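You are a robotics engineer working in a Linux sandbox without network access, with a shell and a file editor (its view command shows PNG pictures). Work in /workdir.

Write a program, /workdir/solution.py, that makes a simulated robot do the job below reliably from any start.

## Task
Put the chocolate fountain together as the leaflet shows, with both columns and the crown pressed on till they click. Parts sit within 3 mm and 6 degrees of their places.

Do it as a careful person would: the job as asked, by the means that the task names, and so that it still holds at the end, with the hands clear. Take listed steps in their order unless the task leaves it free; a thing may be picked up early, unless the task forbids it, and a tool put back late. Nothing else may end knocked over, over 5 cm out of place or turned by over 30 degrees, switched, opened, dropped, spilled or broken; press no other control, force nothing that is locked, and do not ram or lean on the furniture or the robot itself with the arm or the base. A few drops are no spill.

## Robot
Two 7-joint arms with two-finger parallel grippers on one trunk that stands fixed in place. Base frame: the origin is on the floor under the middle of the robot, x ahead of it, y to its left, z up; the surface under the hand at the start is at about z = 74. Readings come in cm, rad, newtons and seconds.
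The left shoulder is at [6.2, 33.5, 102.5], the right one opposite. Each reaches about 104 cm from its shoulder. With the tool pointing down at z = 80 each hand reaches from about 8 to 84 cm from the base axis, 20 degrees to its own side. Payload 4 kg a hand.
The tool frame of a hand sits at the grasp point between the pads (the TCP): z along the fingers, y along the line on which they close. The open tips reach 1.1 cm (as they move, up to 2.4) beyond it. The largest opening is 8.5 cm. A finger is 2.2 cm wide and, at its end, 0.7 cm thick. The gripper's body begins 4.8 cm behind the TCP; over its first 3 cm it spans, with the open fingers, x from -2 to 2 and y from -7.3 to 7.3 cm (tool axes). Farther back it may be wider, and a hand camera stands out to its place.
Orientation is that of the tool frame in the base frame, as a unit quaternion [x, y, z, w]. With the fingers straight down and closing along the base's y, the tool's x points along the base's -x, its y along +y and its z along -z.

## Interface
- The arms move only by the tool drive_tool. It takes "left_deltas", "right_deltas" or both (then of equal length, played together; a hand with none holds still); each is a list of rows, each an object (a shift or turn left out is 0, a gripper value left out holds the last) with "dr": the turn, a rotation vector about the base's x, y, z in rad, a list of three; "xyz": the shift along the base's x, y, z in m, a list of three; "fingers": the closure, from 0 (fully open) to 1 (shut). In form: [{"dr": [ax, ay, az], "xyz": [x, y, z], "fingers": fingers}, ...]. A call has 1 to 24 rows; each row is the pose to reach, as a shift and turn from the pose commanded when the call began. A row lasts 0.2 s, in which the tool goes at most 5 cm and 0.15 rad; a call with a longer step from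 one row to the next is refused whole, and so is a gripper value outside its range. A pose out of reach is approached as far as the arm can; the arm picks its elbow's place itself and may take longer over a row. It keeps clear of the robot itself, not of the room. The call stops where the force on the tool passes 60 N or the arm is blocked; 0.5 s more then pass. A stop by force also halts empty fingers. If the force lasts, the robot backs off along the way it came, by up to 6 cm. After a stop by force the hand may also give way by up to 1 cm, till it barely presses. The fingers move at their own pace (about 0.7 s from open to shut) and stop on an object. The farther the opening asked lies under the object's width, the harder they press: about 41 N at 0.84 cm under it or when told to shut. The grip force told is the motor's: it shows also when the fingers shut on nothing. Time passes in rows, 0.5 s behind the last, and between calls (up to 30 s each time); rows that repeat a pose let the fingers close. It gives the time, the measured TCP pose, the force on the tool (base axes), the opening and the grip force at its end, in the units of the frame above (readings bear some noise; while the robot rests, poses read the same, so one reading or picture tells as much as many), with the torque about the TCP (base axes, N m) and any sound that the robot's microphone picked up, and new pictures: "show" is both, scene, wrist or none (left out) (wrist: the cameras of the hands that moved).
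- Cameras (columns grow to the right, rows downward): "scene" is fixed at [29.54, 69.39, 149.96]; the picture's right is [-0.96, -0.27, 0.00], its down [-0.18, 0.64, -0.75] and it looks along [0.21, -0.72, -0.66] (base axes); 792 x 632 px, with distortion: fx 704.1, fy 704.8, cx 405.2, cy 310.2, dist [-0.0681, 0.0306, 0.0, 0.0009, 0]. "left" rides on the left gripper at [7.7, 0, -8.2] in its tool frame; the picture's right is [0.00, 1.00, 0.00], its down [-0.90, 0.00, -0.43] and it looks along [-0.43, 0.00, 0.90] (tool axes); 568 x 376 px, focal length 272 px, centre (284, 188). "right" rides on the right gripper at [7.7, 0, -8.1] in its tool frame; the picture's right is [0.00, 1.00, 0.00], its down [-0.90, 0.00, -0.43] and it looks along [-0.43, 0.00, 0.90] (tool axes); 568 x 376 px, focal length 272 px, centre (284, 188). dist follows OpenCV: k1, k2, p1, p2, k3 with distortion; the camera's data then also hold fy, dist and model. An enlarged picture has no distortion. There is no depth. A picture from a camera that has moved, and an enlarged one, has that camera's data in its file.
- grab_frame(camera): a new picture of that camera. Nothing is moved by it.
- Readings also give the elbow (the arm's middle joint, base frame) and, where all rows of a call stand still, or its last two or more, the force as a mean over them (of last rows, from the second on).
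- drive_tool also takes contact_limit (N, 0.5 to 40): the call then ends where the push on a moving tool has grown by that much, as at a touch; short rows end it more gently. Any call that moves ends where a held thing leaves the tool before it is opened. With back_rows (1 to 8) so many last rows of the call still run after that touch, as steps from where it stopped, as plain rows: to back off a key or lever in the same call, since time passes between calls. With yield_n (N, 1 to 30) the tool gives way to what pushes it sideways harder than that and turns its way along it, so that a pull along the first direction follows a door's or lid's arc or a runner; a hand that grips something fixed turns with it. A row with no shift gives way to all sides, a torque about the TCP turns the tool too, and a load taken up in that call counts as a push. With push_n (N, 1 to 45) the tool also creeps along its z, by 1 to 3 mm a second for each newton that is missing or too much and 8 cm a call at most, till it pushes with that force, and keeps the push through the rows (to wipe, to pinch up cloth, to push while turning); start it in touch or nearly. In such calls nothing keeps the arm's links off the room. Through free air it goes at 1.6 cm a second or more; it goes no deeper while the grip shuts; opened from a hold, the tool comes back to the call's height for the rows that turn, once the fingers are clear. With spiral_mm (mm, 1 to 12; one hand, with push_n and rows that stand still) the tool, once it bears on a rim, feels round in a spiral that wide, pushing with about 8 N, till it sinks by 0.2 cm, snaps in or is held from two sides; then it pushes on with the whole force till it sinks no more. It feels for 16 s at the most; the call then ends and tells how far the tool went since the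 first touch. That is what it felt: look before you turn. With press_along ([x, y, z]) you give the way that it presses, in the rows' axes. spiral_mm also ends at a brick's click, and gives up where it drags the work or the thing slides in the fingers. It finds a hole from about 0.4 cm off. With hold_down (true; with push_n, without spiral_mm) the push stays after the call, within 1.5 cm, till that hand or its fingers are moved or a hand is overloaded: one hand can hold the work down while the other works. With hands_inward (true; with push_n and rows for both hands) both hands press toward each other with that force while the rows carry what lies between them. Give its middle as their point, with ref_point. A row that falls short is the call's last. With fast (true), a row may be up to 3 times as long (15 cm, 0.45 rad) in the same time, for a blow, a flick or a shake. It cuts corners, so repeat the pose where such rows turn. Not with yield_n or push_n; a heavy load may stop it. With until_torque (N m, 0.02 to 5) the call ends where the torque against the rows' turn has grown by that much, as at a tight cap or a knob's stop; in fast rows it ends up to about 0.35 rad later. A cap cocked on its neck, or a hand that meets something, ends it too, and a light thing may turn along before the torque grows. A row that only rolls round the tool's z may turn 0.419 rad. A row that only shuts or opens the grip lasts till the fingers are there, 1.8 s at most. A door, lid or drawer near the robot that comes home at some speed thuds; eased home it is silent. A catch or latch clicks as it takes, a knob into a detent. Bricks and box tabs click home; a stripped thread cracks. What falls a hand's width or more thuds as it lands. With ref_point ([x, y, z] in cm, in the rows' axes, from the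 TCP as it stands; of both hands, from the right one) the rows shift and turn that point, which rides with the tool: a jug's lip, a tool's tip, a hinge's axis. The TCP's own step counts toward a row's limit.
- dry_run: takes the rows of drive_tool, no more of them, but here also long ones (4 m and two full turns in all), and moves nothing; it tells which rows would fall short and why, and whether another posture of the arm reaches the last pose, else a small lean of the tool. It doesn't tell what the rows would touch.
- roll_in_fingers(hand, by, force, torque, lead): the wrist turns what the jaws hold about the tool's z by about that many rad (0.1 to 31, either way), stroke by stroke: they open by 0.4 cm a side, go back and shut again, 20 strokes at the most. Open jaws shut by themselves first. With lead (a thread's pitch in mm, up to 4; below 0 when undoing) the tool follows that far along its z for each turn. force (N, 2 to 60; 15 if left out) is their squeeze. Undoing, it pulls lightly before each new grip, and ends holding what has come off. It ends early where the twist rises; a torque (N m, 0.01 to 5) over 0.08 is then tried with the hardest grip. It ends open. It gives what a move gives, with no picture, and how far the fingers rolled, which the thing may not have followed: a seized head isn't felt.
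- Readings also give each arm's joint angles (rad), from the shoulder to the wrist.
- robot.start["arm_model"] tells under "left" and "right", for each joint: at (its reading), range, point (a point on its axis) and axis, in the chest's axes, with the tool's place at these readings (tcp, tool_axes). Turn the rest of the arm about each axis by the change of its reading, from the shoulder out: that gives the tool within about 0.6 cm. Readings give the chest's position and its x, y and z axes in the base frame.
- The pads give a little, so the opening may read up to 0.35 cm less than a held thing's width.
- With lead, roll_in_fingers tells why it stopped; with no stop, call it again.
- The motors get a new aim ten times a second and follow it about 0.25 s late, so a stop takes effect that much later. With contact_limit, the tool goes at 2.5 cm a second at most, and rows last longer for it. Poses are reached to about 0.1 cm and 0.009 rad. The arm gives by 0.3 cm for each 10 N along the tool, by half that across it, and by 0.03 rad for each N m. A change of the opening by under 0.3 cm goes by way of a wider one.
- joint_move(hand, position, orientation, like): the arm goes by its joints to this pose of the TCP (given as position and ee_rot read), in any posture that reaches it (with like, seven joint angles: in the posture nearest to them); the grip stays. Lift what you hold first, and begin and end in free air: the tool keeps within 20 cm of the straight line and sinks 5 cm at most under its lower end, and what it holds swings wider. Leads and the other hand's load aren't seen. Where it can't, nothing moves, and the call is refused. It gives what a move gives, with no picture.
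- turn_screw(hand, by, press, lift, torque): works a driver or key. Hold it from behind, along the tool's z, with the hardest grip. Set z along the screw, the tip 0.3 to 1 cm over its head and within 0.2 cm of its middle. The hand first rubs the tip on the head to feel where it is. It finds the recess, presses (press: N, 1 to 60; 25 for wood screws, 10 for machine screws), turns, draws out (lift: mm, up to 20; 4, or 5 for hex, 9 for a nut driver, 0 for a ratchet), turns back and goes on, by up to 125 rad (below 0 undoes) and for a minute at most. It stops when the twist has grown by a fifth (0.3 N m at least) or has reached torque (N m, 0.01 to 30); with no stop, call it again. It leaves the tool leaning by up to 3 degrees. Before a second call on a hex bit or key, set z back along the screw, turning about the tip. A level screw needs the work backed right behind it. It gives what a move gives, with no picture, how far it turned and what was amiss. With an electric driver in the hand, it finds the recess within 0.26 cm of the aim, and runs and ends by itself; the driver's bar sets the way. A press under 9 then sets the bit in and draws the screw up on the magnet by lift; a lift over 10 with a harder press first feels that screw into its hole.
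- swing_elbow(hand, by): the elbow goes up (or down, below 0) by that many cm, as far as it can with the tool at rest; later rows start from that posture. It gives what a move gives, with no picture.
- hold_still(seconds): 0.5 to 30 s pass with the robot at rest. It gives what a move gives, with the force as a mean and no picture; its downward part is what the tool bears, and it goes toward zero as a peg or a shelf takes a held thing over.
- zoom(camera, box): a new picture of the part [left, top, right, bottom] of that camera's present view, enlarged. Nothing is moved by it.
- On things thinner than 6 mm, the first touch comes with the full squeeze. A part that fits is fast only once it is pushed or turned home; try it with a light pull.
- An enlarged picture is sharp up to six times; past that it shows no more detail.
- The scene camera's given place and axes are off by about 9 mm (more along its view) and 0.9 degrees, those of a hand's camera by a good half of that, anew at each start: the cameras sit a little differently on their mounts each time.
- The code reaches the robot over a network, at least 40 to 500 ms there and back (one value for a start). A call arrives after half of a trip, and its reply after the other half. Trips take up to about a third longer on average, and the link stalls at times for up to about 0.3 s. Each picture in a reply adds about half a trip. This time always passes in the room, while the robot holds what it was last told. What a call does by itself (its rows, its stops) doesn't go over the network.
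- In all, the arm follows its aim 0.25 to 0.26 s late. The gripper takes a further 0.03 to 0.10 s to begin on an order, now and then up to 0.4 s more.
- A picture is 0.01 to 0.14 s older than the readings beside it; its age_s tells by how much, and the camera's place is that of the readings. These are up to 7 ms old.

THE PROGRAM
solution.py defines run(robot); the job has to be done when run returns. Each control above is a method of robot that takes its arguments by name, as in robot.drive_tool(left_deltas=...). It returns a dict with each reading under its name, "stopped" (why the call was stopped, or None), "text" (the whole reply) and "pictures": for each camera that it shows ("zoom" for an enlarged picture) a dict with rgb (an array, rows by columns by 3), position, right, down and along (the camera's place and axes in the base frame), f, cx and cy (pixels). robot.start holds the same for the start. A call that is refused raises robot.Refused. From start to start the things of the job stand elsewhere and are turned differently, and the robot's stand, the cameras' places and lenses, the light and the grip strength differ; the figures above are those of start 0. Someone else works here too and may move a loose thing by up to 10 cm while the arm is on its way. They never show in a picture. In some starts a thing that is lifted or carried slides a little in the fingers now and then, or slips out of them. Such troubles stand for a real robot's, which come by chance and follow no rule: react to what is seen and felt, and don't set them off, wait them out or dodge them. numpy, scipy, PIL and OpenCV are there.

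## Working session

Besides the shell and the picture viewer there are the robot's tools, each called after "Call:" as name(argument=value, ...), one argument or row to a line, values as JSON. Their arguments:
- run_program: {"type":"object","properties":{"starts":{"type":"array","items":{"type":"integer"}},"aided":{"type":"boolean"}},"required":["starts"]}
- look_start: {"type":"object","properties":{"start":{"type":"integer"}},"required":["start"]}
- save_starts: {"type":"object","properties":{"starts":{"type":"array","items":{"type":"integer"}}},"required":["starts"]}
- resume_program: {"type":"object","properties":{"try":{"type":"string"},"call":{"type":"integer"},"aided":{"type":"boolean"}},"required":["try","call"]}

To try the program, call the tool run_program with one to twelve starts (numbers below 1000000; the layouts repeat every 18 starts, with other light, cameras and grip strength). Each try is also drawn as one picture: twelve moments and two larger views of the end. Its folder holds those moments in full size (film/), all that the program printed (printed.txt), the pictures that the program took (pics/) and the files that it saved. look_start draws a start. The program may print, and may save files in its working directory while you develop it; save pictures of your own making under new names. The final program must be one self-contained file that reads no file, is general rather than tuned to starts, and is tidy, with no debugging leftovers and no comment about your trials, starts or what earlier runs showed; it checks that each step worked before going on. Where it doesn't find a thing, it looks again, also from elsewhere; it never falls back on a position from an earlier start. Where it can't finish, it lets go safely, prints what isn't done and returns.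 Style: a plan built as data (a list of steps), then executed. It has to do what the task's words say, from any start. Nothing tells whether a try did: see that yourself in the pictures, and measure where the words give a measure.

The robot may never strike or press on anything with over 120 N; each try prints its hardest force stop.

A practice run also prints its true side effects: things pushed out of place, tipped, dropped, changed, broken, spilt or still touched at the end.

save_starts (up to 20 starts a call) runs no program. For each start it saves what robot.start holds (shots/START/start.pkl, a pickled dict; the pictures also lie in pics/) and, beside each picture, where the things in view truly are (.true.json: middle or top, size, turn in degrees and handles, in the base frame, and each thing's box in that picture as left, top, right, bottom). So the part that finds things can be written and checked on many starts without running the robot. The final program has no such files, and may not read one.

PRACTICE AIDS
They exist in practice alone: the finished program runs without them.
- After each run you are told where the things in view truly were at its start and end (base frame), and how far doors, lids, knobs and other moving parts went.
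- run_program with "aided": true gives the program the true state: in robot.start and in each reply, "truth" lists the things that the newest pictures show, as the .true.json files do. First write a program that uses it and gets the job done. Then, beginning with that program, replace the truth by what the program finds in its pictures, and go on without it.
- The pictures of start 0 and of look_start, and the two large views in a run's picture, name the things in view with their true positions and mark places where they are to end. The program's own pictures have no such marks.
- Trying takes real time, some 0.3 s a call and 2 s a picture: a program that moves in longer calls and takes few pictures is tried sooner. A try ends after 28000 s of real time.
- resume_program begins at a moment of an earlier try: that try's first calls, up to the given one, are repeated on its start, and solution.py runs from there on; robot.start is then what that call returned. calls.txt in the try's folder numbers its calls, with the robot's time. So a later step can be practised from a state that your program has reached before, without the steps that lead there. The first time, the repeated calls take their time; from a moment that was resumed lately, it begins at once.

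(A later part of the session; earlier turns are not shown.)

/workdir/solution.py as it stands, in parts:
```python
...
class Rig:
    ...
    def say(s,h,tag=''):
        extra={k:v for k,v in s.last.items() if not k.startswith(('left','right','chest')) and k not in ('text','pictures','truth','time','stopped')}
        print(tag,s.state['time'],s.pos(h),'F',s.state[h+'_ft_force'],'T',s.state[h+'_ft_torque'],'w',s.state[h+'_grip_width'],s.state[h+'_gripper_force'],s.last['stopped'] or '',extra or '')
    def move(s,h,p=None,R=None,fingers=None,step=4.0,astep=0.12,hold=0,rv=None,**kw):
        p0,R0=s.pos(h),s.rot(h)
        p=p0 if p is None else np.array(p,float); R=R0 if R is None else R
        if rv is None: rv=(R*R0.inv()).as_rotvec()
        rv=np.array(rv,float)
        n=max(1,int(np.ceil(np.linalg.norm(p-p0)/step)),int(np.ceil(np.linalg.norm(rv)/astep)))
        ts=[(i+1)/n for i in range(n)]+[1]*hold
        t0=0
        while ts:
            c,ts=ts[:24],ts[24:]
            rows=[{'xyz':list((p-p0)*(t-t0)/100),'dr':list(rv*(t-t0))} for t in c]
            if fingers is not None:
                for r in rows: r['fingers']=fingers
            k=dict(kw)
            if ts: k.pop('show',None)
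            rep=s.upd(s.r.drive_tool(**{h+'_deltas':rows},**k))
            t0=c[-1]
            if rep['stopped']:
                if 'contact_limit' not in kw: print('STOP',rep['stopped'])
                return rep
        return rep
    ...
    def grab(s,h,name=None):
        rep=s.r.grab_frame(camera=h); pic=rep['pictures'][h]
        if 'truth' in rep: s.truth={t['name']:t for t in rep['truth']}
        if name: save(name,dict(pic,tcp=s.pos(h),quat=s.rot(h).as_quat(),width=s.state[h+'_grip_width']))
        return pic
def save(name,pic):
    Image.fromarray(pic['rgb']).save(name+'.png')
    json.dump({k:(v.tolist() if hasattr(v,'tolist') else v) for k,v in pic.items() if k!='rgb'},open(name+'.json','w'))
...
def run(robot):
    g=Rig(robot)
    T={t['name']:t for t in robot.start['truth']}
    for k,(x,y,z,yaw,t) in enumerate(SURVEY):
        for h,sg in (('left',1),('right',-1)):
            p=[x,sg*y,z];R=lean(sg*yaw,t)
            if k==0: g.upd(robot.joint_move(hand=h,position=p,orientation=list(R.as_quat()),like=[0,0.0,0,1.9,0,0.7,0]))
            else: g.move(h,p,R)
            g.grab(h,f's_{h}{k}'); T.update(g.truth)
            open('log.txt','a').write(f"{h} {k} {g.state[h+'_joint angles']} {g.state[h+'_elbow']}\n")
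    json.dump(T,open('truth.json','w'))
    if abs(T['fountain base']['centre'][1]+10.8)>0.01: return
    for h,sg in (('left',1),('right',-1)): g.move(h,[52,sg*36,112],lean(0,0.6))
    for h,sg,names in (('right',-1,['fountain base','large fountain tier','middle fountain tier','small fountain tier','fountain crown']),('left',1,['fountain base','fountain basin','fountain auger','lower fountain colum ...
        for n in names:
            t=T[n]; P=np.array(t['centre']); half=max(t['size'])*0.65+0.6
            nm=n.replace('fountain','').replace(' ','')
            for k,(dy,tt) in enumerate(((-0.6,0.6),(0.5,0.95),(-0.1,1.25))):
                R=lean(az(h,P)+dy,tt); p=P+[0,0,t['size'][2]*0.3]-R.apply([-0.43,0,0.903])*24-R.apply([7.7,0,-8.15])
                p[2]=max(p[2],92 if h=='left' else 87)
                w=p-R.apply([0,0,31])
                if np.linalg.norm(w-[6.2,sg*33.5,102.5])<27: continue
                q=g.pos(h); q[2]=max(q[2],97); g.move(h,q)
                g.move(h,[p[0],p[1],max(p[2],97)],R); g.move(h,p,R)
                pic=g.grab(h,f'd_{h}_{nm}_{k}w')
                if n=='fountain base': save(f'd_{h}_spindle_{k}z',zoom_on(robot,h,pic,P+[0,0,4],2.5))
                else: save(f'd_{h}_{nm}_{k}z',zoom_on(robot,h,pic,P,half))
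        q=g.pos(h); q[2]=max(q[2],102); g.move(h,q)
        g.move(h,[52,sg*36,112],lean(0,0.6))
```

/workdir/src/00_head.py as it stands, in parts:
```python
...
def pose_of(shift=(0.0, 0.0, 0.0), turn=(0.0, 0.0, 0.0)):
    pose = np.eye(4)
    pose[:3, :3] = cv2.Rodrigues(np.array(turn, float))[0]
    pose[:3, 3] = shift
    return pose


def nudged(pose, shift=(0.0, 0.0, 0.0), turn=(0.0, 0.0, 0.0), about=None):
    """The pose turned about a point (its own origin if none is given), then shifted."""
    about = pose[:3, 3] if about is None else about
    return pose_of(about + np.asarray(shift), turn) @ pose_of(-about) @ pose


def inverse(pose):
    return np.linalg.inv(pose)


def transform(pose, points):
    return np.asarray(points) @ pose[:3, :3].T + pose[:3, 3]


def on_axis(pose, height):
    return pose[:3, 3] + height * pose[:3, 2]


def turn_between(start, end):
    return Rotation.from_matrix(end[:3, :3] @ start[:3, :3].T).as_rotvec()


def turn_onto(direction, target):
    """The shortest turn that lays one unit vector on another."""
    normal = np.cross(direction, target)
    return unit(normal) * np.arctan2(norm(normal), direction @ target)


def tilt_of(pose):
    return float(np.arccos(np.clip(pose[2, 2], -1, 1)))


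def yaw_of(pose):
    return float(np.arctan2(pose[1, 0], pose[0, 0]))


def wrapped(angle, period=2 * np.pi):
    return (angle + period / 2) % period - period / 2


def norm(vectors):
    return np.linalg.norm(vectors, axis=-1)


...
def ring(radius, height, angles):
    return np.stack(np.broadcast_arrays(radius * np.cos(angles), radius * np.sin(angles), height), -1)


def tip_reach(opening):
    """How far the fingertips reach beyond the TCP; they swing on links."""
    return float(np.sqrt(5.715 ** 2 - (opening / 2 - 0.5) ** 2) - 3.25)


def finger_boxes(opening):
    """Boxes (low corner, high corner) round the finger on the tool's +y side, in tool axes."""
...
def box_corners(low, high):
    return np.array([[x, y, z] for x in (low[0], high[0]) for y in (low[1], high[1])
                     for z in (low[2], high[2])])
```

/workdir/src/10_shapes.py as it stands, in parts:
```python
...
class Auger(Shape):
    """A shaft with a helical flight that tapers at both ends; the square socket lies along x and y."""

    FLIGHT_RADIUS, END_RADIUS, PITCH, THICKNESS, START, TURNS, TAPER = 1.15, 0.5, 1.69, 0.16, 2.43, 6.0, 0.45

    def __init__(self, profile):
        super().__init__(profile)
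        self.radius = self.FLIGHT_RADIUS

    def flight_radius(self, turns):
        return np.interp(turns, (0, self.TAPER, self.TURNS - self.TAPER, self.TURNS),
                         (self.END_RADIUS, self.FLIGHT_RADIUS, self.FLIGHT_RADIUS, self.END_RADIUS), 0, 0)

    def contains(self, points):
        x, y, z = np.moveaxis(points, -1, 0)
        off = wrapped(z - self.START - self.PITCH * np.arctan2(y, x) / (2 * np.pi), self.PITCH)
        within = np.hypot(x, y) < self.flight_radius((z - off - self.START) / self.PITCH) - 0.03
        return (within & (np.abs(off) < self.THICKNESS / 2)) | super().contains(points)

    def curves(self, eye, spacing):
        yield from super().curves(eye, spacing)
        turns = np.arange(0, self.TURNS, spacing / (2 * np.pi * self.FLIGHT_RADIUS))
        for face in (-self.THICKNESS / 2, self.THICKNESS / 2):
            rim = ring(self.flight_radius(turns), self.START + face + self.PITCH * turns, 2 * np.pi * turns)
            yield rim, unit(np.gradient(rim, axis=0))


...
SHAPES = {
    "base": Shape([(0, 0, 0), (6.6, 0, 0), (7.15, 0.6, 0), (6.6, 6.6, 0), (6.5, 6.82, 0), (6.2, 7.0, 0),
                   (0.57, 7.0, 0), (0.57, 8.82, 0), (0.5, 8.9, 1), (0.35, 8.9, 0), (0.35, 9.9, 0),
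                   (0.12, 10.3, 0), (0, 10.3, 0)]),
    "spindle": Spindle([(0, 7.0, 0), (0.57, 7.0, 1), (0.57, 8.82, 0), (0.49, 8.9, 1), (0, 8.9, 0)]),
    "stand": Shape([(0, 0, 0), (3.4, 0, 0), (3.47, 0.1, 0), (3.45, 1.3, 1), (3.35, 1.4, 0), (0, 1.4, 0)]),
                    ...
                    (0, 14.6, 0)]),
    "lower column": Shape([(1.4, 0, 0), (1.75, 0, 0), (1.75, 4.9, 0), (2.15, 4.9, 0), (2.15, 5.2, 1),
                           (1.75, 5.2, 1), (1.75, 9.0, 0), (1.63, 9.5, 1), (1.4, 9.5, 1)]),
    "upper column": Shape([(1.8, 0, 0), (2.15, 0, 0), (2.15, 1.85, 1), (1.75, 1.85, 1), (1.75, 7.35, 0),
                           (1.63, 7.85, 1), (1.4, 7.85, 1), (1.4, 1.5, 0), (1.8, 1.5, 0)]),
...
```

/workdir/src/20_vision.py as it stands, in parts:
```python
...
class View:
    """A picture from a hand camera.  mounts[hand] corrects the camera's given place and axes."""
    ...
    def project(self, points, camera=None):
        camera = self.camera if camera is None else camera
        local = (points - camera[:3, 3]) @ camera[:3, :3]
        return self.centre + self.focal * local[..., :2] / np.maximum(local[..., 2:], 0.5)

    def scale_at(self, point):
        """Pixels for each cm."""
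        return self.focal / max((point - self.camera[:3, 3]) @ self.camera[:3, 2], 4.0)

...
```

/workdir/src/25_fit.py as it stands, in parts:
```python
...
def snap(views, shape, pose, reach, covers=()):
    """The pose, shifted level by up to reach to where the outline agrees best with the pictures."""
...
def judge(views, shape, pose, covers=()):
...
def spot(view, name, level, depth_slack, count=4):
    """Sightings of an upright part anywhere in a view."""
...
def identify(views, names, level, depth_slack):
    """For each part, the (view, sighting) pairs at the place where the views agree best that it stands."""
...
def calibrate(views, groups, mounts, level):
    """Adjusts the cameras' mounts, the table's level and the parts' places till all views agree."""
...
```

View /workdir/v/a.png

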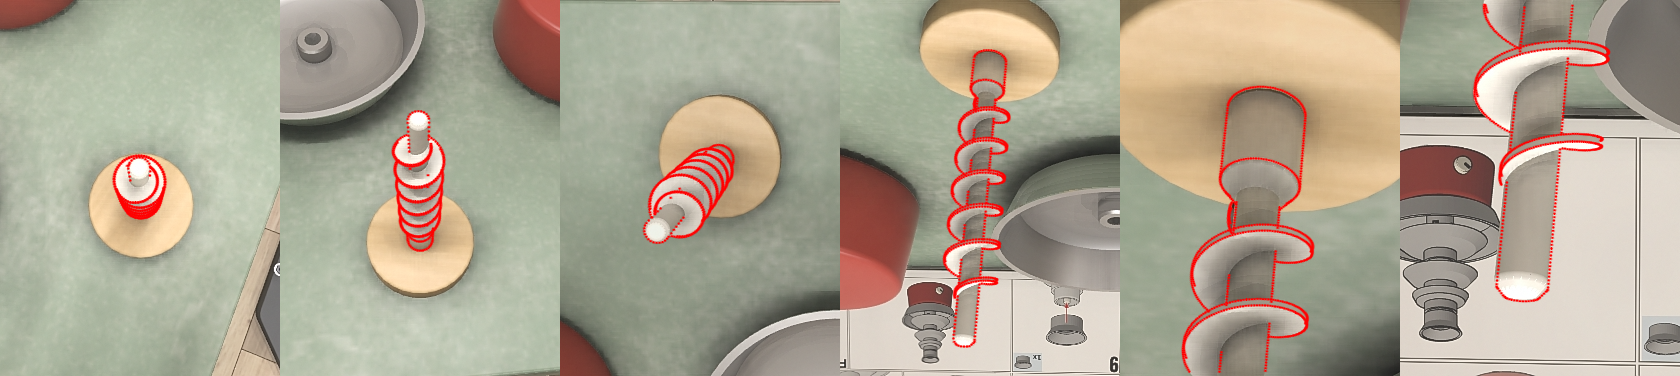

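```bash
cd /workdir; sed -i 's/= 1.15, 0.5, 1.69, 0.16, 2.43, 6.0, 0.45/= 1.15, 0.52, 1.69, 0.15, 2.43, 6.0, 0.48/' src/10_shapes.py
cat > src/30_arms.py <<'EOF'
# ---------------------------------------------------------------- arms

UPPER_ARM, FOREARM, WRIST_TO_TCP = 42.1, 31.4, 31.0
SIDE = {"left": 1, "right": -1}
OTHER = {"left": "right", "right": "left"}
LENS = np.array([7.7, 0.0, -8.15])
BODY_BALLS = np.array([(0, 0, -6.8, 2.2), (0, 0, -10.5, 4.0), (8.3, 0, -9.7, 2.4), (5.5, 0, -11, 1.5),
                       (-5, 0, -12, 2.8), (6, 2.5, -17, 3), (6, -2.5, -17, 3)]
                      + [(0, 0, z, 4.8) for z in range(-14, -35, -4)])


class Trouble(Exception):
    """A step didn't go as planned."""


def leaning(yaw, lean, place=(0.0, 0.0, 0.0)):
    """A tool pose with the camera on top and the fingers pointing down and, by lean, out along yaw."""
    return pose_of(place, yaw * UP) @ pose_of(turn=(0, -lean, 0)) @ pose_of(turn=(np.pi, 0, 0))


def hand_balls(opening):
    """Balls (x, y, z, radius) in tool axes that stand in for the hand."""
    corners = np.vstack([box_corners(*box) for box in finger_boxes(opening)])
    corners = np.vstack([corners, corners * [0, 1, 1]])
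    corners = np.vstack([corners, corners * [1, -1, 1]])
    return np.vstack([np.c_[corners, np.zeros(len(corners))], BODY_BALLS])


class Arms:
    """The robot's controls in terms of tool poses."""

    def __init__(self, robot):
        self.robot = robot
        self.readings = dict(robot.start)
        self.mounts = {hand: np.eye(4) for hand in HANDS}
        self.shoulders = {hand: np.add(robot.start["chest position"], robot.start["arm_model"][hand]["point"][1])
                          for hand in HANDS}
        self.clicks = 0

    def call(self, control, **arguments):
        reply = getattr(self.robot, control)(**arguments)
        self.readings.update(reply)
        self.clicks += "click" in reply["text"]
        return reply

    def tool(self, hand):
        turn = Rotation.from_quat(self.readings[hand + "_ee_rot"]).as_rotvec()
        return pose_of(self.readings[hand + "_position"], turn)

    def opening(self, hand):
        return self.readings[hand + "_grip_width"]

    def bearing(self, hand, point):
        x, y = np.asarray(point)[:2] - self.shoulders[hand][:2]
        return float(np.arctan2(y, x))

    def posture(self, hand, tool):
        """The joint angles that reach a pose with the elbow at its highest."""
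        mirror = np.diag([1, SIDE[hand], 1])
        wrist = mirror @ (on_axis(tool, -WRIST_TO_TCP) - self.shoulders[hand])
        elbow = np.arccos(np.clip((wrist @ wrist - UPPER_ARM ** 2 - FOREARM ** 2) / (2 * UPPER_ARM * FOREARM), -1, 1))
        bearing = np.arctan2(wrist[1], wrist[0])
        shoulder = (np.arctan2(norm(wrist[:2]), wrist[2])
                    - np.arctan2(FOREARM * np.sin(elbow), UPPER_ARM + FOREARM * np.cos(elbow)))
        forearm = (pose_of(turn=bearing * UP) @ pose_of(turn=(0, shoulder + elbow, 0)))[:3, :3]
        axes = forearm.T @ mirror @ tool[:3, :3] @ mirror
        return np.array([-bearing, shoulder, 0.0, elbow, np.arctan2(axes[1, 2], axes[0, 2]),
                         np.arccos(np.clip(axes[2, 2], -1, 1)), np.arctan2(-axes[2, 1], axes[2, 0])])

    def strain(self, hand, tool):
        """0 for a comfortable pose, about 1 near a joint's limit, infinite beyond it."""
        joints = self.posture(hand, tool)
        limits = np.array([(-2.0, 2.0), (-1.0, 1.8), (-1, 1), (0.35, 2.42), (-2.6, 2.6), (0.1, 1.92), (-2.8, 2.8)])
        easy = np.array([(-1.2, 1.2), (-0.3, 1.4), (0, 0), (0.80, 2.15), (-1.3, 1.3), (0.4, 1.60), (-2.0, 2.0)])
        excess = np.maximum((joints[:, None] - easy) / (limits - easy), 0)
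        return np.inf if excess.max() > 1 else float((excess ** 2).sum())

    def shift(self, hand, shift, turn=(0.0, 0.0, 0.0), pace=3.5, **options):
        """Moves the tool by a shift and turn, pace cm a row; tells whether it went all the way."""
        shift, turn = np.array(shift, float), np.array(turn, float)
        count = int(max(norm(shift) / pace, norm(turn) / 0.12)) + 1
        for done in range(0, count, 24):
            shares = np.arange(1, min(24, count - done) + 1) / count
            rows = [{"xyz": (share * shift / 100).tolist(), "dr": (share * turn).tolist()} for share in shares]
            if self.call("drive_tool", **{hand + "_deltas": rows}, **options)["stopped"]:
                return False
        return True

    def move(self, hand, target, **options):
        """Moves the tool straight to a pose; turns finer than the arm can make are left out."""
        tool = self.tool(hand)
        turn = turn_between(tool, target)
        return self.shift(hand, target[:3, 3] - tool[:3, 3], turn * (norm(turn) > 0.008), **options)

    def settle(self, hand, target, tolerance=0.07):
        """Takes out what is left between the tool and a pose that it has all but reached."""
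        for _ in range(4):
            miss = target[:3, 3] - self.tool(hand)[:3, 3]
            if np.abs(miss).max() < tolerance:
                break
            self.shift(hand, 0.8 * miss)

    def raise_elbow(self, hand):
        highest = self.shoulders[hand][2] + UPPER_ARM * np.cos(self.posture(hand, self.tool(hand))[1])
        sag = highest - self.readings[hand + "_elbow"][2]
        if sag > 2.0:
            self.call("swing_elbow", hand=hand, by=float(sag))

    def swing(self, hand, target):
        """Goes to a pose in free air by the joints, into the posture with the elbow up."""
        self.call("joint_move", hand=hand, position=target[:3, 3].tolist(),
                  orientation=Rotation.from_matrix(target[:3, :3]).as_quat().tolist(),
                  like=self.posture(hand, target).tolist())

    def set_opening(self, hand, opening):
        closure = float(np.clip(1 - opening / FULL_OPENING, 0, 1))
        self.call("drive_tool", **{hand + "_deltas": [{"fingers": closure}] * 2})

    def look(self, hand):
        picture = self.call("grab_frame", camera=hand)["pictures"][hand]
        return View(picture, hand, self.tool(hand), self.opening(hand), self.mounts)

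    def look_closely(self, view, points, margin):
        """An enlarged picture of the points and margin cm round them; the hand must be where it took the view."""
        pixels = view.project(np.array(points))
        half = np.ptp(pixels, axis=0) / 2 + margin * view.scale_at(np.mean(points, 0))
        half = view.size * np.clip((half / view.size).max(), 1 / 12, 1 / 2)
        middle = np.clip((pixels.min(0) + pixels.max(0)) / 2, half, view.size - half)
        box = np.r_[middle - half, middle + half].tolist()
        picture = self.call("zoom", camera=view.hand, box=box)["pictures"]["zoom"]
        return View(picture, view.hand, view.tool, view.opening, self.mounts)


EOF
cat > src/40_plan.py <<'EOF'
# ---------------------------------------------------------------- the plan

@dataclass(frozen=True)
class Step:
    """One picture of the leaflet: a part is threaded on the post of an earlier one."""
    part: str
    post: str
    seat: float         # height of the part's foot over the table once it is home
    mouth: float        # height of its bore's lower end over its foot
    width: float        # its width where it is gripped
    tips: float         # height of the fingers' lowest corner over its foot
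    leans: tuple        # the leans of the hand that suit it, best first
    clicks: bool = False
    keyed: bool = False  # it fits only in quarter turns

    def grip(self, lean):
        """The tool's pose in the part's frame."""
        behind_tip = 1.0
        height = self.tips + behind_tip * np.cos(lean) + 1.1 * np.sin(lean)
        return leaning(0.0, lean, height * UP) @ pose_of((behind_tip - tip_reach(self.width)) * UP)

    @property
    def opening(self):
        return min(self.width + 2.6, FULL_OPENING)


PAST_AUGER = (0.6, 0.75, 0.52, 0.9)
PLAN = [
    Step("basin", post="spindle", seat=7.0, mouth=0.0, width=2.7, tips=0.58, leans=(0.6, 0.7)),
    Step("auger", post="spindle", seat=8.9, mouth=0.0, width=0.9, tips=12.75, leans=(0.25, 0.35), keyed=True),
    Step("lower column", post="basin", seat=7.4, mouth=0.0, width=3.5, tips=6.7, leans=PAST_AUGER, clicks=True),
    Step("large tier", post="lower column", seat=11.1, mouth=1.5, width=4.3, tips=1.95, leans=PAST_AUGER),
    Step("upper column", post="lower column", seat=15.4, mouth=0.0, width=3.5, tips=5.0, leans=PAST_AUGER,
         clicks=True),
    Step("middle tier", post="upper column", seat=15.95, mouth=1.3, width=4.3, tips=2.0, leans=PAST_AUGER),
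    Step("small tier", post="upper column", seat=18.95, mouth=1.0, width=4.3, tips=1.42, leans=PAST_AUGER),
    Step("crown", post="upper column", seat=22.05, mouth=0.0, width=5.6, tips=1.1, leans=PAST_AUGER, clicks=True),
]
SEATS = {"base": 0.0, "spindle": 0.0, **{step.part: step.seat for step in PLAN}}
POST_TOPS = {"spindle": 10.3, "basin": 8.8, "lower column": 16.9, "upper column": 23.25}
STAND_HEIGHT = 1.4


EOF
cat > src/50_job.py <<'EOF'
# ---------------------------------------------------------------- the job

class Fountain:
    """The parts joined so far as one shape; only those without play on their posts show their edges."""

    FIRM = ("base", "basin", "lower column", "upper column")

    def __init__(self, names):
        self.names = names
        self.height = max(SEATS[name] + SHAPES[name].height for name in names)
        self.radius = max(SHAPES[name].radius for name in names)

    def hides(self, points, eye):
        return np.any([SHAPES[name].hides(points - SEATS[name] * UP, eye - SEATS[name] * UP)
                       for name in self.names], 0)

    def edges(self, eye, spacing):
        curves = [(points + SEATS[name] * UP, tangents) for name in self.names if name in self.FIRM
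                  for points, tangents in SHAPES[name].curves(eye - SEATS[name] * UP, spacing)]
        points, tangents = map(np.concatenate, zip(*curves))
        seen = ~self.hides(points, eye)
        return points[seen], tangents[seen]


LEVEL_SLACK = (0.3, 0.3, 0.02, 0, 0, 0)


class Job:
    def __init__(self, robot):
        self.arms = Arms(robot)
        self.level = 74.0
        self.places = {}
        self.joined = ["base"]

    # ---- what stands where

    def shape(self, name):
        return Fountain(self.joined) if name == "base" else SHAPES[name]

    def home(self, name):
        return nudged(self.places["base"], SEATS[name] * UP)

    def things(self, but=()):
        """(shape, pose) of all that is known to stand on the table."""
        poses = {**self.places, **{name: self.home(name) for name in self.joined if "base" in self.places}}
        return [(SHAPES[name], pose) for name, pose in poses.items() if name not in but]

    def clearance(self, tool, opening, but=()):
        balls = hand_balls(opening)
        centres = transform(tool, balls[:, :3])
        gaps = [(centres[:, 2] - self.level - balls[:, 3])[balls[:, 2] < -1].min()]
        for shape, pose in self.things(but):
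            local = transform(inverse(pose), centres)
            outside = np.c_[norm(local[:, :2]) - shape.radius, np.abs(local[:, 2] - shape.height / 2) - shape.height / 2]
            gaps.append((norm(np.maximum(outside, 0)) - balls[:, 3]).min())
        return min(gaps)

    def safe_height(self):
        return self.level + max(Fountain(self.joined).height, 17.0) + 6.0

    def travel(self, hand, target):
        """Takes an empty hand up, across and down to a pose."""
        arms = self.arms
        tool = arms.tool(hand)
        if norm(tool[:2, 3] - target[:2, 3]) > 1.5 or norm(turn_between(tool, target)) > 0.1:
            if tool[2, 3] < self.safe_height() - 0.5:
                arms.shift(hand, (self.safe_height() - tool[2, 3]) * UP)
            above = nudged(target, max(self.safe_height() - target[2, 3], 0) * UP)
            arms.move(hand, above)
            arms.raise_elbow(hand)
        if norm(arms.tool(hand)[:3, 3] - target[:3, 3]) > 0.5:
            if not arms.move(hand, target, pace=1.0, contact_limit=8):
                raise Trouble("the hand met something on its way")

    def park(self, hand):
        rest = leaning(0.3 * SIDE[hand], 0.6, (50, 47 * SIDE[hand], self.level + 38))
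        if norm(self.arms.tool(hand)[:3, 3] - rest[:3, 3]) > 3:
            self.travel(hand, rest)

    def viewpoint(self, hand, target, distance, slant, yaw):
        """A tool pose that looks at the target from slant off the vertical, as near to that as the arm can."""
        natural = self.arms.bearing(hand, target)
        for ease in np.linspace(0, 1, 11):
            heading, tip = yaw + ease * (natural - yaw), slant + ease ** 2 * (0.15 - slant)
            tool = leaning(heading, tip + 0.35)
            lens = target + (distance + 8 * ease) * ring(-np.sin(tip), np.cos(tip), heading)
            tool[:3, 3] = lens - tool[:3, :3] @ LENS
            if self.arms.strain(hand, tool) < 0.8:
                break
        return tool

    def survey(self):
        arms, views = self.arms, []
        for hand in HANDS:
            arms.shift(hand, max(self.level + 34 - arms.tool(hand)[2, 3], 0) * UP)
            arms.swing(hand, leaning(0.0, 0.6, (58, 32 * SIDE[hand], self.level + 38)))
            views.append(arms.look(hand))
        for hand in HANDS:
            self.travel(hand, leaning(0.0, 0.35, (42, 17 * SIDE[hand], self.level + 40)))
            views.append(arms.look(hand))
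        groups = identify(views, RIMS, self.level, 1.0)
        spots = np.array([group[0][1].pose[:3, 3] for group in groups.values()])
        for hand in HANDS:
            self.park(OTHER[hand])
            middle = np.array([*np.median(spots, 0)[:2], self.level]) + (0, 14 * SIDE[hand], 0)
            for yaw, slant in ((0.5, 0.2), (-0.1, -0.15), (-0.3, 0.6), (-1.1, 0.25)):
                self.travel(hand, self.viewpoint(hand, middle, 40, slant, yaw * SIDE[hand]))
                views.append(arms.look(hand))
        groups = identify(views, RIMS, self.level, 1.0)
        places, self.level = calibrate(views, groups, arms.mounts, self.level)
        self.places = {name: pose for name, pose in places.items()
                       if sum(judge([view], SHAPES[name], pose).share > 0.5 for view in views) >= 2}
        self.places["auger"] = nudged(self.places["stand"], STAND_HEIGHT * UP)

    def relocate(self, view, name, covers=()):
        """Measures an upright thing again in a view; tells whether it was found there."""
        shape, known = self.shape(name), self.places[name]
        sighting = fit([view], shape, snap([view], shape, known, 0.6, covers), LEVEL_SLACK, covers)
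        if sighting.share < 0.5:
            others = [pose for _, pose in self.things(but=(name, "auger"))]
            free = [other for other in spot(view, name, self.level, 0.02)
                    if all(norm(other.pose[:2, 3] - pose[:2, 3]) > 3 for pose in others)]
            sighting = max(free + [sighting], key=lambda other: other.share)
        if sighting.share >= 0.5:
            self.places[name] = nudged(known, [*(sighting.pose - known)[:2, 3], 0])
        return sighting.share >= 0.5

    # ---- gripping

    def cost(self, hand, step, low, high, but):
        arms = self.arms
        cost = max(arms.strain(hand, low), arms.strain(hand, high))
        if np.isfinite(cost):
            gap = self.clearance(low, step.opening, but)
            cost += np.inf if gap < 0.3 else max(2.5 - gap, 0) ** 2 / 2
            cost += 0.3 * wrapped(yaw_of(low) - 0.7 * arms.bearing(hand, low[:3, 3])) ** 2
        return cost

    def best_spin(self, hand, step, pose, grip, spins, height, but):
        """The cost and tool pose of the best way round for a grip on a part at a pose."""
        tools = [pose @ pose_of(turn=spin * UP) @ grip for spin in spins]
        return min(((self.cost(hand, step, tool, nudged(tool, max(height - tool[2, 3], 3) * UP), but), tool)
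                    for tool in tools), key=lambda pair: pair[0])

    def best_placing(self, hand, step, grip):
        spins = np.arange(0, 2 * np.pi, np.pi / 2 if step.keyed else 0.1)
        height = self.level + Fountain(self.joined).height + 2 + grip[2, 3]
        return self.best_spin(hand, step, self.home(step.part), grip, spins, height, [step.part, *self.joined])

    def choose_grip(self, step):
        pose, options = self.places[step.part], []
        for hand in HANDS:
            for rank, lean in enumerate(step.leans):
                spins = np.arange(0, 2 * np.pi, 0.1)
                for some in (spins[:, None] if step.keyed else [spins]):
                    cost, tool = self.best_spin(hand, step, pose, step.grip(lean), some, self.safe_height(),
                                                [step.part])
                    if np.isfinite(cost):
                        cost += self.best_placing(hand, step, inverse(pose) @ tool)[0]
                        options.append((cost + 0.25 * rank - 0.004 * SIDE[hand] * pose[1, 3], hand, tool))
        cost, hand, tool = min(options, key=lambda option: option[0], default=(np.inf, None, None))
        if not np.isfinite(cost):
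            raise Trouble("no hand can grip it where it is")
        return hand, tool

    def measure_spindle(self, hand, heading):
        arms, shape = self.arms, SHAPES["spindle"]
        self.travel(hand, self.viewpoint(hand, on_axis(self.places["base"], 9.5), 21, 0.2, heading))
        view = arms.look(hand)
        if not self.relocate(view, "base"):
            raise Trouble("the base isn't where it was")
        close = arms.look_closely(view, [on_axis(self.places["base"], 9.0)], 2.0)
        covers = [(SHAPES[name], self.home(name)) for name in self.joined[1:]]
        guesses = [snap([close], shape, nudged(self.places["base"], turn=yaw * UP), 0.25, covers)
                   for yaw in np.arange(0, np.pi / 2, np.pi / 18)]
        best = max((fit([close], shape, guess, (0.1, 0.1, 0.02, 0, 0, 0.2), covers) for guess in guesses),
                   key=lambda sighting: sighting.share)
        self.places["base"] = pose_of([*best.pose[:2, 3], self.level], yaw_of(best.pose) * UP)
        return best

    def measure_auger(self, hand, heading):
        arms, shape = self.arms, SHAPES["auger"]
        self.travel(hand, self.viewpoint(hand, on_axis(self.places["stand"], 9.0), 29, 0.55, heading))
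        view = arms.look(hand)
        if not self.relocate(view, "stand"):
            raise Trouble("the peg stand isn't where it was")
        pose = nudged(self.places["stand"], STAND_HEIGHT * UP)
        close = arms.look_closely(view, [on_axis(pose, 0), on_axis(pose, shape.height)], 1.0)
        guesses = [snap([close], shape, nudged(pose, turn=yaw * UP), 0.2) for yaw in np.arange(0, 2 * np.pi, 0.3)]
        guesses.sort(key=lambda guess: -judge([close], shape, guess).share)
        best = max((fit([close], shape, guess, (0.1, 0.1, 0.02, 0.005, 0.005, 0.3)) for guess in guesses[:4]),
                   key=lambda sighting: sighting.share)
        self.places["auger"] = best.pose
        return best

    def pick(self, step):
        arms, name, shape = self.arms, step.part, SHAPES[step.part]
        hand, tool = self.choose_grip(step)
        self.park(OTHER[hand])
        if step.post == "spindle":
            self.measure_spindle(hand, 0.7 * arms.bearing(hand, self.places["base"][:3, 3]))
        if step.keyed:
            self.measure_auger(hand, yaw_of(tool))
            hand, tool = self.choose_grip(step)
            self.park(OTHER[hand])
        grip = inverse(self.places[name]) @ tool
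        self.travel(hand, nudged(tool, 7 * UP))
        if not step.keyed and not self.relocate(arms.look(hand), name):
            raise Trouble("it isn't where it was")
        arms.set_opening(hand, step.opening)
        tool = self.places[name] @ grip
        self.travel(hand, nudged(tool, 0.3 * UP))
        arms.settle(hand, tool)
        arms.set_opening(hand, 0)
        if abs(arms.opening(hand) - step.width) > 0.4:
            raise Trouble("the fingers didn't close on it")
        held = inverse(arms.tool(hand)) @ self.places.pop(name)
        arms.shift(hand, 2.5 * UP, pace=0.4)
        return hand, held

    def in_hand(self, view, step, held):
        """The held part's pose, which may have slid or swung between the pads."""
        shape, tool = SHAPES[step.part], view.tool
        pads = tool @ pose_of((tip_reach(step.width) - 1.0) * UP)
        sighting = fit([view], shape, snap([view], shape, tool @ held, 0.15), (0.2, 0.05, 0.2, 0.005, 0.05, 0.005),
                       frame=pads)
        return sighting

    def measure_post(self, view, step, covers):
        shape, pose = SHAPES[step.post], self.home(step.post)
        covers = covers + [(SHAPES[name], self.home(name)) for name in self.joined[1:] if name != step.post]
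        sighting = fit([view], shape, snap([view], shape, pose, 0.15, covers), LEVEL_SLACK, covers)
        if sighting.share > 0.4 and sighting.matched > 40:
            self.places["base"][:2, 3] = sighting.pose[:2, 3]
        return sighting

    def put_on(self, step, hand, held):
        arms, shape = self.arms, SHAPES[step.part]
        view = arms.look(hand)
        held = inverse(view.tool) @ self.in_hand(view, step, held).pose
        _, seated = self.best_placing(hand, step, inverse(held))
        top = Fountain(self.joined).height
        over = nudged(seated, (max(top, 16.0 if "auger" in self.places else 0) + 2.0 - step.seat) * UP)
        back = ring(-(0.0 if step.part == "basin" else shape.radius + 1.5), 0.0, yaw_of(seated))
        if not (arms.shift(hand, (over[2, 3] - arms.tool(hand)[2, 3]) * UP, pace=2.0)
                and arms.move(hand, nudged(over, back), pace=2.0)):
            raise Trouble("it left the fingers")
        arms.raise_elbow(hand)
        arms.move(hand, nudged(over, back))
        if step.part != "basin":
            view = arms.look(hand)
            covers = [(shape, view.tool @ held)]
            if not self.relocate(view, "base", covers):
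                raise Trouble("the base isn't where it was")
            close = arms.look_closely(view, [on_axis(self.places["base"], POST_TOPS[step.post])], 2.5)
            self.measure_post(close, step, covers)
        pose = arms.tool(hand) @ held
        arms.shift(hand, [*(self.places["base"] - pose)[:2, 3], 0], pace=2.0)
        arms.shift(hand, (self.level + top + 0.8 - on_axis(pose, step.mouth)[2]) * UP, pace=0.5, contact_limit=5)
        for _ in range(3):
            view = arms.look(hand)
            pose = view.tool @ held
            close = arms.look_closely(view, [on_axis(pose, step.mouth), on_axis(pose, min(shape.height, step.tips + 2))],
                                      step.width / 2 + 0.8)
            pose = self.in_hand(close if step.keyed else view, step, held).pose
            held = inverse(view.tool) @ pose
            self.measure_post(close, step, [(shape, pose)])
            if tilt_of(pose) < 0.012:
                break
            arms.move(hand, nudged(view.tool, turn=turn_onto(pose[:3, 2], UP), about=on_axis(pose, step.mouth)))

        def aim(height):
            tool = arms.tool(hand)
            return nudged(tool, on_axis(self.places["base"], height) - on_axis(tool @ held, step.mouth))

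        def above_seat():
            return (arms.tool(hand) @ held)[2, 3] - self.level - step.seat

        arms.settle(hand, aim(top + 0.8))
        arms.move(hand, aim(POST_TOPS[step.post] + 0.3), pace=0.5, contact_limit=4)
        arms.settle(hand, aim(POST_TOPS[step.post] + 0.3), 0.05)
        arms.shift(hand, -(above_seat() + 0.25) * UP, pace=0.2, contact_limit=7)
        note("above seat", round(above_seat(), 2))
        if step.clicks:
            arms.shift(hand, -(above_seat() + 1.0) * UP, pace=0.1, contact_limit=30)
            note("above seat", round(above_seat(), 2), arms.clicks)
        arms.set_opening(hand, step.opening)
        arms.shift(hand, max(self.level + max(top, step.seat + shape.height) + 6 - arms.tool(hand)[2, 3], 4) * UP,
                   pace=1.5)
        self.joined.append(step.part)
        view = arms.look(hand)
        self.relocate(view, "base")
        covers = [(SHAPES[name], self.home(name)) for name in self.joined[1:-1]]
        sighting = fit([view], shape, self.home(step.part), (0.2, 0.2, 0.3, 0.03, 0.03, 0), covers)
        note("after", (sighting.pose - self.home(step.part))[:3, 3], tilt_of(sighting.pose))


def run(robot):
    job = Job(robot)
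    try:
        job.survey()
        for step in PLAN:
            job.put_on(step, *job.pick(step))
    except Trouble as trouble:
        print("Not done:", trouble)
        return
    for hand in HANDS:
        job.park(hand)
EOF
cat > dev/hook.py <<'EOF'


# ================= development logging (not part of the solution)
import json as _json, pickle as _pickle, time as _time, traceback as _tb
from PIL import Image as _Image
np.set_printoptions(suppress=True, precision=2, linewidth=200)
_L = {'n': 0, 'depth': 0, 'calls': 0, 'quiet': 0}
def note(*a):
    with open('log.txt', 'a') as f: print('  ' * _L['depth'] + ' '.join(_fmt(x) for x in a), file=f)
def _fmt(x):
    if isinstance(x, Sighting): return f'<{_fmt(x.pose)} {x.matched}/{x.in_view}={x.share:.2f}>'
    if isinstance(x, np.ndarray) and x.shape == (4, 4): return f'{x[:3,3]}y{np.degrees(yaw_of(x)):.1f}t{np.degrees(tilt_of(x)):.1f}'
    if isinstance(x, View): return f'v{getattr(x,"n","")}'
    if isinstance(x, Step): return x.part
    if isinstance(x, Shape): return [k for k, v in SHAPES.items() if v is x][0]
    if isinstance(x, (list, tuple)): return '(' + ','.join(_fmt(y) for y in x[:4]) + ')'
    if isinstance(x, dict): return '{' + ', '.join(f'{k}:{_fmt(v)}' for k, v in x.items()) + '}'
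    if isinstance(x, float): return f'{x:.3f}'
    return str(x)[:400]
def _trace(cls, name):
    f = getattr(cls, name)
    def g(self, *a, **k):
        note('>', name, *a); _L['depth'] += 1
        try: r = f(self, *a, **k)
        except Exception as e:
            _L['depth'] -= 1; note('!', name, repr(e)); raise
        _L['depth'] -= 1
        if r is not None: note('<', name, r)
        if name == 'survey': note('level', float(self.level), *[np.r_[m[:3,3], 100*Rotation.from_matrix(m[:3,:3]).as_rotvec()] for m in self.arms.mounts.values()]); [note(k, v) for k, v in self.places.items()]
        return r
    setattr(cls, name, g)
_SKIP = {'shape','home','things','clearance','safe_height','cost','best_spin','best_placing','viewpoint','covers','others','part_pose','held_pose'}
for _c in [globals()[n] for n in ('Job','Bench','Fitter','Hold') if n in globals()]:
    for _n, _f in list(vars(_c).items()):
        if type(_f).__name__ == 'function' and not _n.startswith('_') and _n not in _SKIP: _trace(_c, _n)
_vinit = View.__init__
def _vi(self, picture, hand, tool, opening, mounts):
    _vinit(self, picture, hand, tool, opening, mounts)
    _L['n'] += 1; self.n = _L['n']
    _Image.fromarray(picture['rgb']).save(f'v{self.n}.png', compress_level=1)
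    _pickle.dump(({k: v for k, v in picture.items() if k != 'rgb'}, hand, tool, opening, dict(mounts), _L.get('truth')), open(f'v{self.n}.pkl', 'wb'))
View.__init__ = _vi
_call = Arms.call
def _c2(self, control, **k):
    try: r = _call(self, control, **k)
    except Exception as e:
        note('REFUSED', control, repr(e)); raise
    _L['calls'] += 1
    if 'truth' in r: _L['truth'] = r['truth']
    if control in ('zoom', 'grab_frame'): return r
    h = k.get('hand') or ('left' if 'left_deltas' in k else 'right' if 'right_deltas' in k else _L.get('h', 'left')); _L['h'] = h
    rows = k.get(h + '_deltas', [{}])
    extra = [l.replace("the force on the tool changed by as much as was asked; the commanded pose now lies on the row's line, as far along as the tool got", 'TOUCH') for l in r['text'].split('\n') if not l.startswith(('left_', 'right_', 'chest', 'time', 'left joints', 'right joints'))]
    note(f"#{_L['calls']}", control[:5], h[0], np.array(rows[-1].get('xyz', [])) * 100, {a: b for a, b in k.items() if a in ('contact_limit', 'push_n', 'spiral_mm', 'by')} or '', '->', self.tool(h), 'F', np.array(r[h + '_ft_force']), 'w', r[h + '_grip_width'],
         *(['q', np.array(r[h + '_joint angles'])] if len(rows) > 4 and 'contact_limit' not in k or control != 'drive_tool' else []), *['| ' + e for e in extra])
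    return r
Arms.call = _c2
EOF
cat > build.sh <<'EOF'
#!/bin/sh
# build.sh dev|final
cd /workdir
cat src/*.py > solution.py
[ "$1" = dev ] && cat dev/hook.py $2 >> solution.py
python3 -c "import solution"
EOF
chmod +x build.sh; ./build.sh dev
```

```text
(no output)
```

Call:
run_program(
  starts=[1,7],
  aided=true,
)

```text
start 1: the program ran to its end; ended at 522 s after 275 calls; force stops 0; side effects: none; picture: runs/007_start1/film.png
truly, at the start (base frame, cm): fountain base middle [66.9, -2.2, 79.1], turned 163.0 degrees; fountain basin middle [66.8, 20.0, 76.0], turned -98.0 degrees; fountain auger middle [49.1, 8.8, 82.7], turned -76.0 degrees; large fountain tier middle [68.7, -25.3, 75.6], turned -110.0 degrees; middle fountain tier middle [50.2, -29.6, 76.0], turned 154.0 degrees; small fountain tier middle [48.5, -16.1, 75.2], turned 60.0 degrees; lower fountain column middle [47.1, 20.9, 78.7], turned 3.0 degrees; upper fountain column middle [57.7, 33.8, 77.9], turned 1.0 degrees; fountain crown middle [69.4, -40.9, 75.3], turned 97.0 degrees; peg stand middle [49.1, 8.8, 75.4], turned -76.0 degrees
truly, at the end (base frame, cm): fountain base middle [66.9, -2.2, 79.1], turned 163.0 degrees; fountain basin middle [66.8, -2.4, 83.0], turned -128.0 degrees; fountain auger middle [66.8, -2.5, 90.2], turned -101.0 degrees; large fountain tier middle [66.9, -2.4, 86.8], turned -83.0 degrees; middle fountain tier middle [66.9, -2.4, 92.0], turned 164.0 degrees; small fountain tier middle [66.9, -2.4, 94.4], turned 52.0 degrees; lower fountain column middle [66.9, -2.4, 86.1], turned -15.0 degrees; upper fountain column middle [66.9, -2.4, 93.3], turned 22.0 degrees; fountain crown middle [66.9, -2.4, 97.3], turned 96.0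 degrees; toadstool biscuit middle [58.7, 54.5, 77.9], turned -90.0 degrees; wafer roll middle [53.7, 54.5, 76.3], turned -90.0 degrees; short fir biscuit middle [63.7, 54.5, 78.7], turned -90.0 degrees; pointed fir biscuit middle [68.7, 54.5, 79.5], turned -90.0 degrees; short biscuit rack middle [61.2, 54.5, 75.0], turned -90.0 degrees; gingerbread roof panel middle [52.7, 69.8, 75.1], turned -90.0 degrees

start 7: the program ran to its end; ended at 328 s after 173 calls; force stops 0; side effects: cf upper is still touched; picture: runs/007_start7/film.png
truly, at the start (base frame, cm): fountain base middle [47.7, -1.9, 79.1], turned -87.0 degrees; fountain basin middle [52.1, 22.3, 76.0], turned -93.0 degrees; fountain auger middle [31.3, 13.1, 82.7], turned -91.0 degrees; large fountain tier middle [51.9, -22.7, 75.6], turned 87.0 degrees; middle fountain tier middle [35.0, -29.6, 76.0], turned -135.0 degrees; small fountain tier middle [27.6, 2.2, 75.2], turned -138.0 degrees; lower fountain column middle [38.4, 42.4, 78.7], turned 45.0 degrees; upper fountain column middle [34.8, 25.8, 77.9], turned 5.0 degrees; fountain crown middle [66.2, -32.7, 75.3], turned -14.0 degrees; peg stand middle [31.3, 13.1, 75.4], turned -91.0 degrees; fountain leaflet middle [73.1, 2.5, 87.3], turned -90.0 degrees
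truly, at the end (base frame, cm): fountain base middle [47.7, -1.9, 79.1], turned -87.0 degrees; fountain basin middle [52.1, 22.4, 76.0], turned -93.0 degrees; fountain auger middle [57.9, 27.6, 78.2], turned -101.0 degrees; large fountain tier middle [47.8, -2.0, 82.6], turned 140.0 degrees; small fountain tier middle [27.6, 2.2, 75.2], turned -138.0 degrees; lower fountain column middle [48.9, 20.8, 79.1], turned 16.0 degrees; upper fountain column middle [44.3, -2.9, 103.3], turned -9.0 degrees; fountain crown middle [66.2, -32.7, 75.3], turned -14.0 degrees; pointed fir biscuit middle [53.7, 54.5, 79.5], turned -90.0 degrees; short fir biscuit middle [48.7, 54.5, 78.7], turned -90.0 degrees; toadstool biscuit middle [43.7, 54.5, 77.9], turned -90.0 degrees; short biscuit rack middle [46.2, 54.5, 75.0], turned -90.0 degrees; peg stand middle [31.3, 13.0, 75.4], turned -91.0 degrees; wafer roll middle [38.7, 54.5, 76.3], turned -90.0 degrees; fountain leaflet middle [73.1, 2.5, 87.3], turned -90.0 degrees; gingerbread roof panel middle [53.7, 69.8, 75.1], turned -90.0 degrees
Not done: the base isn't where it was
```

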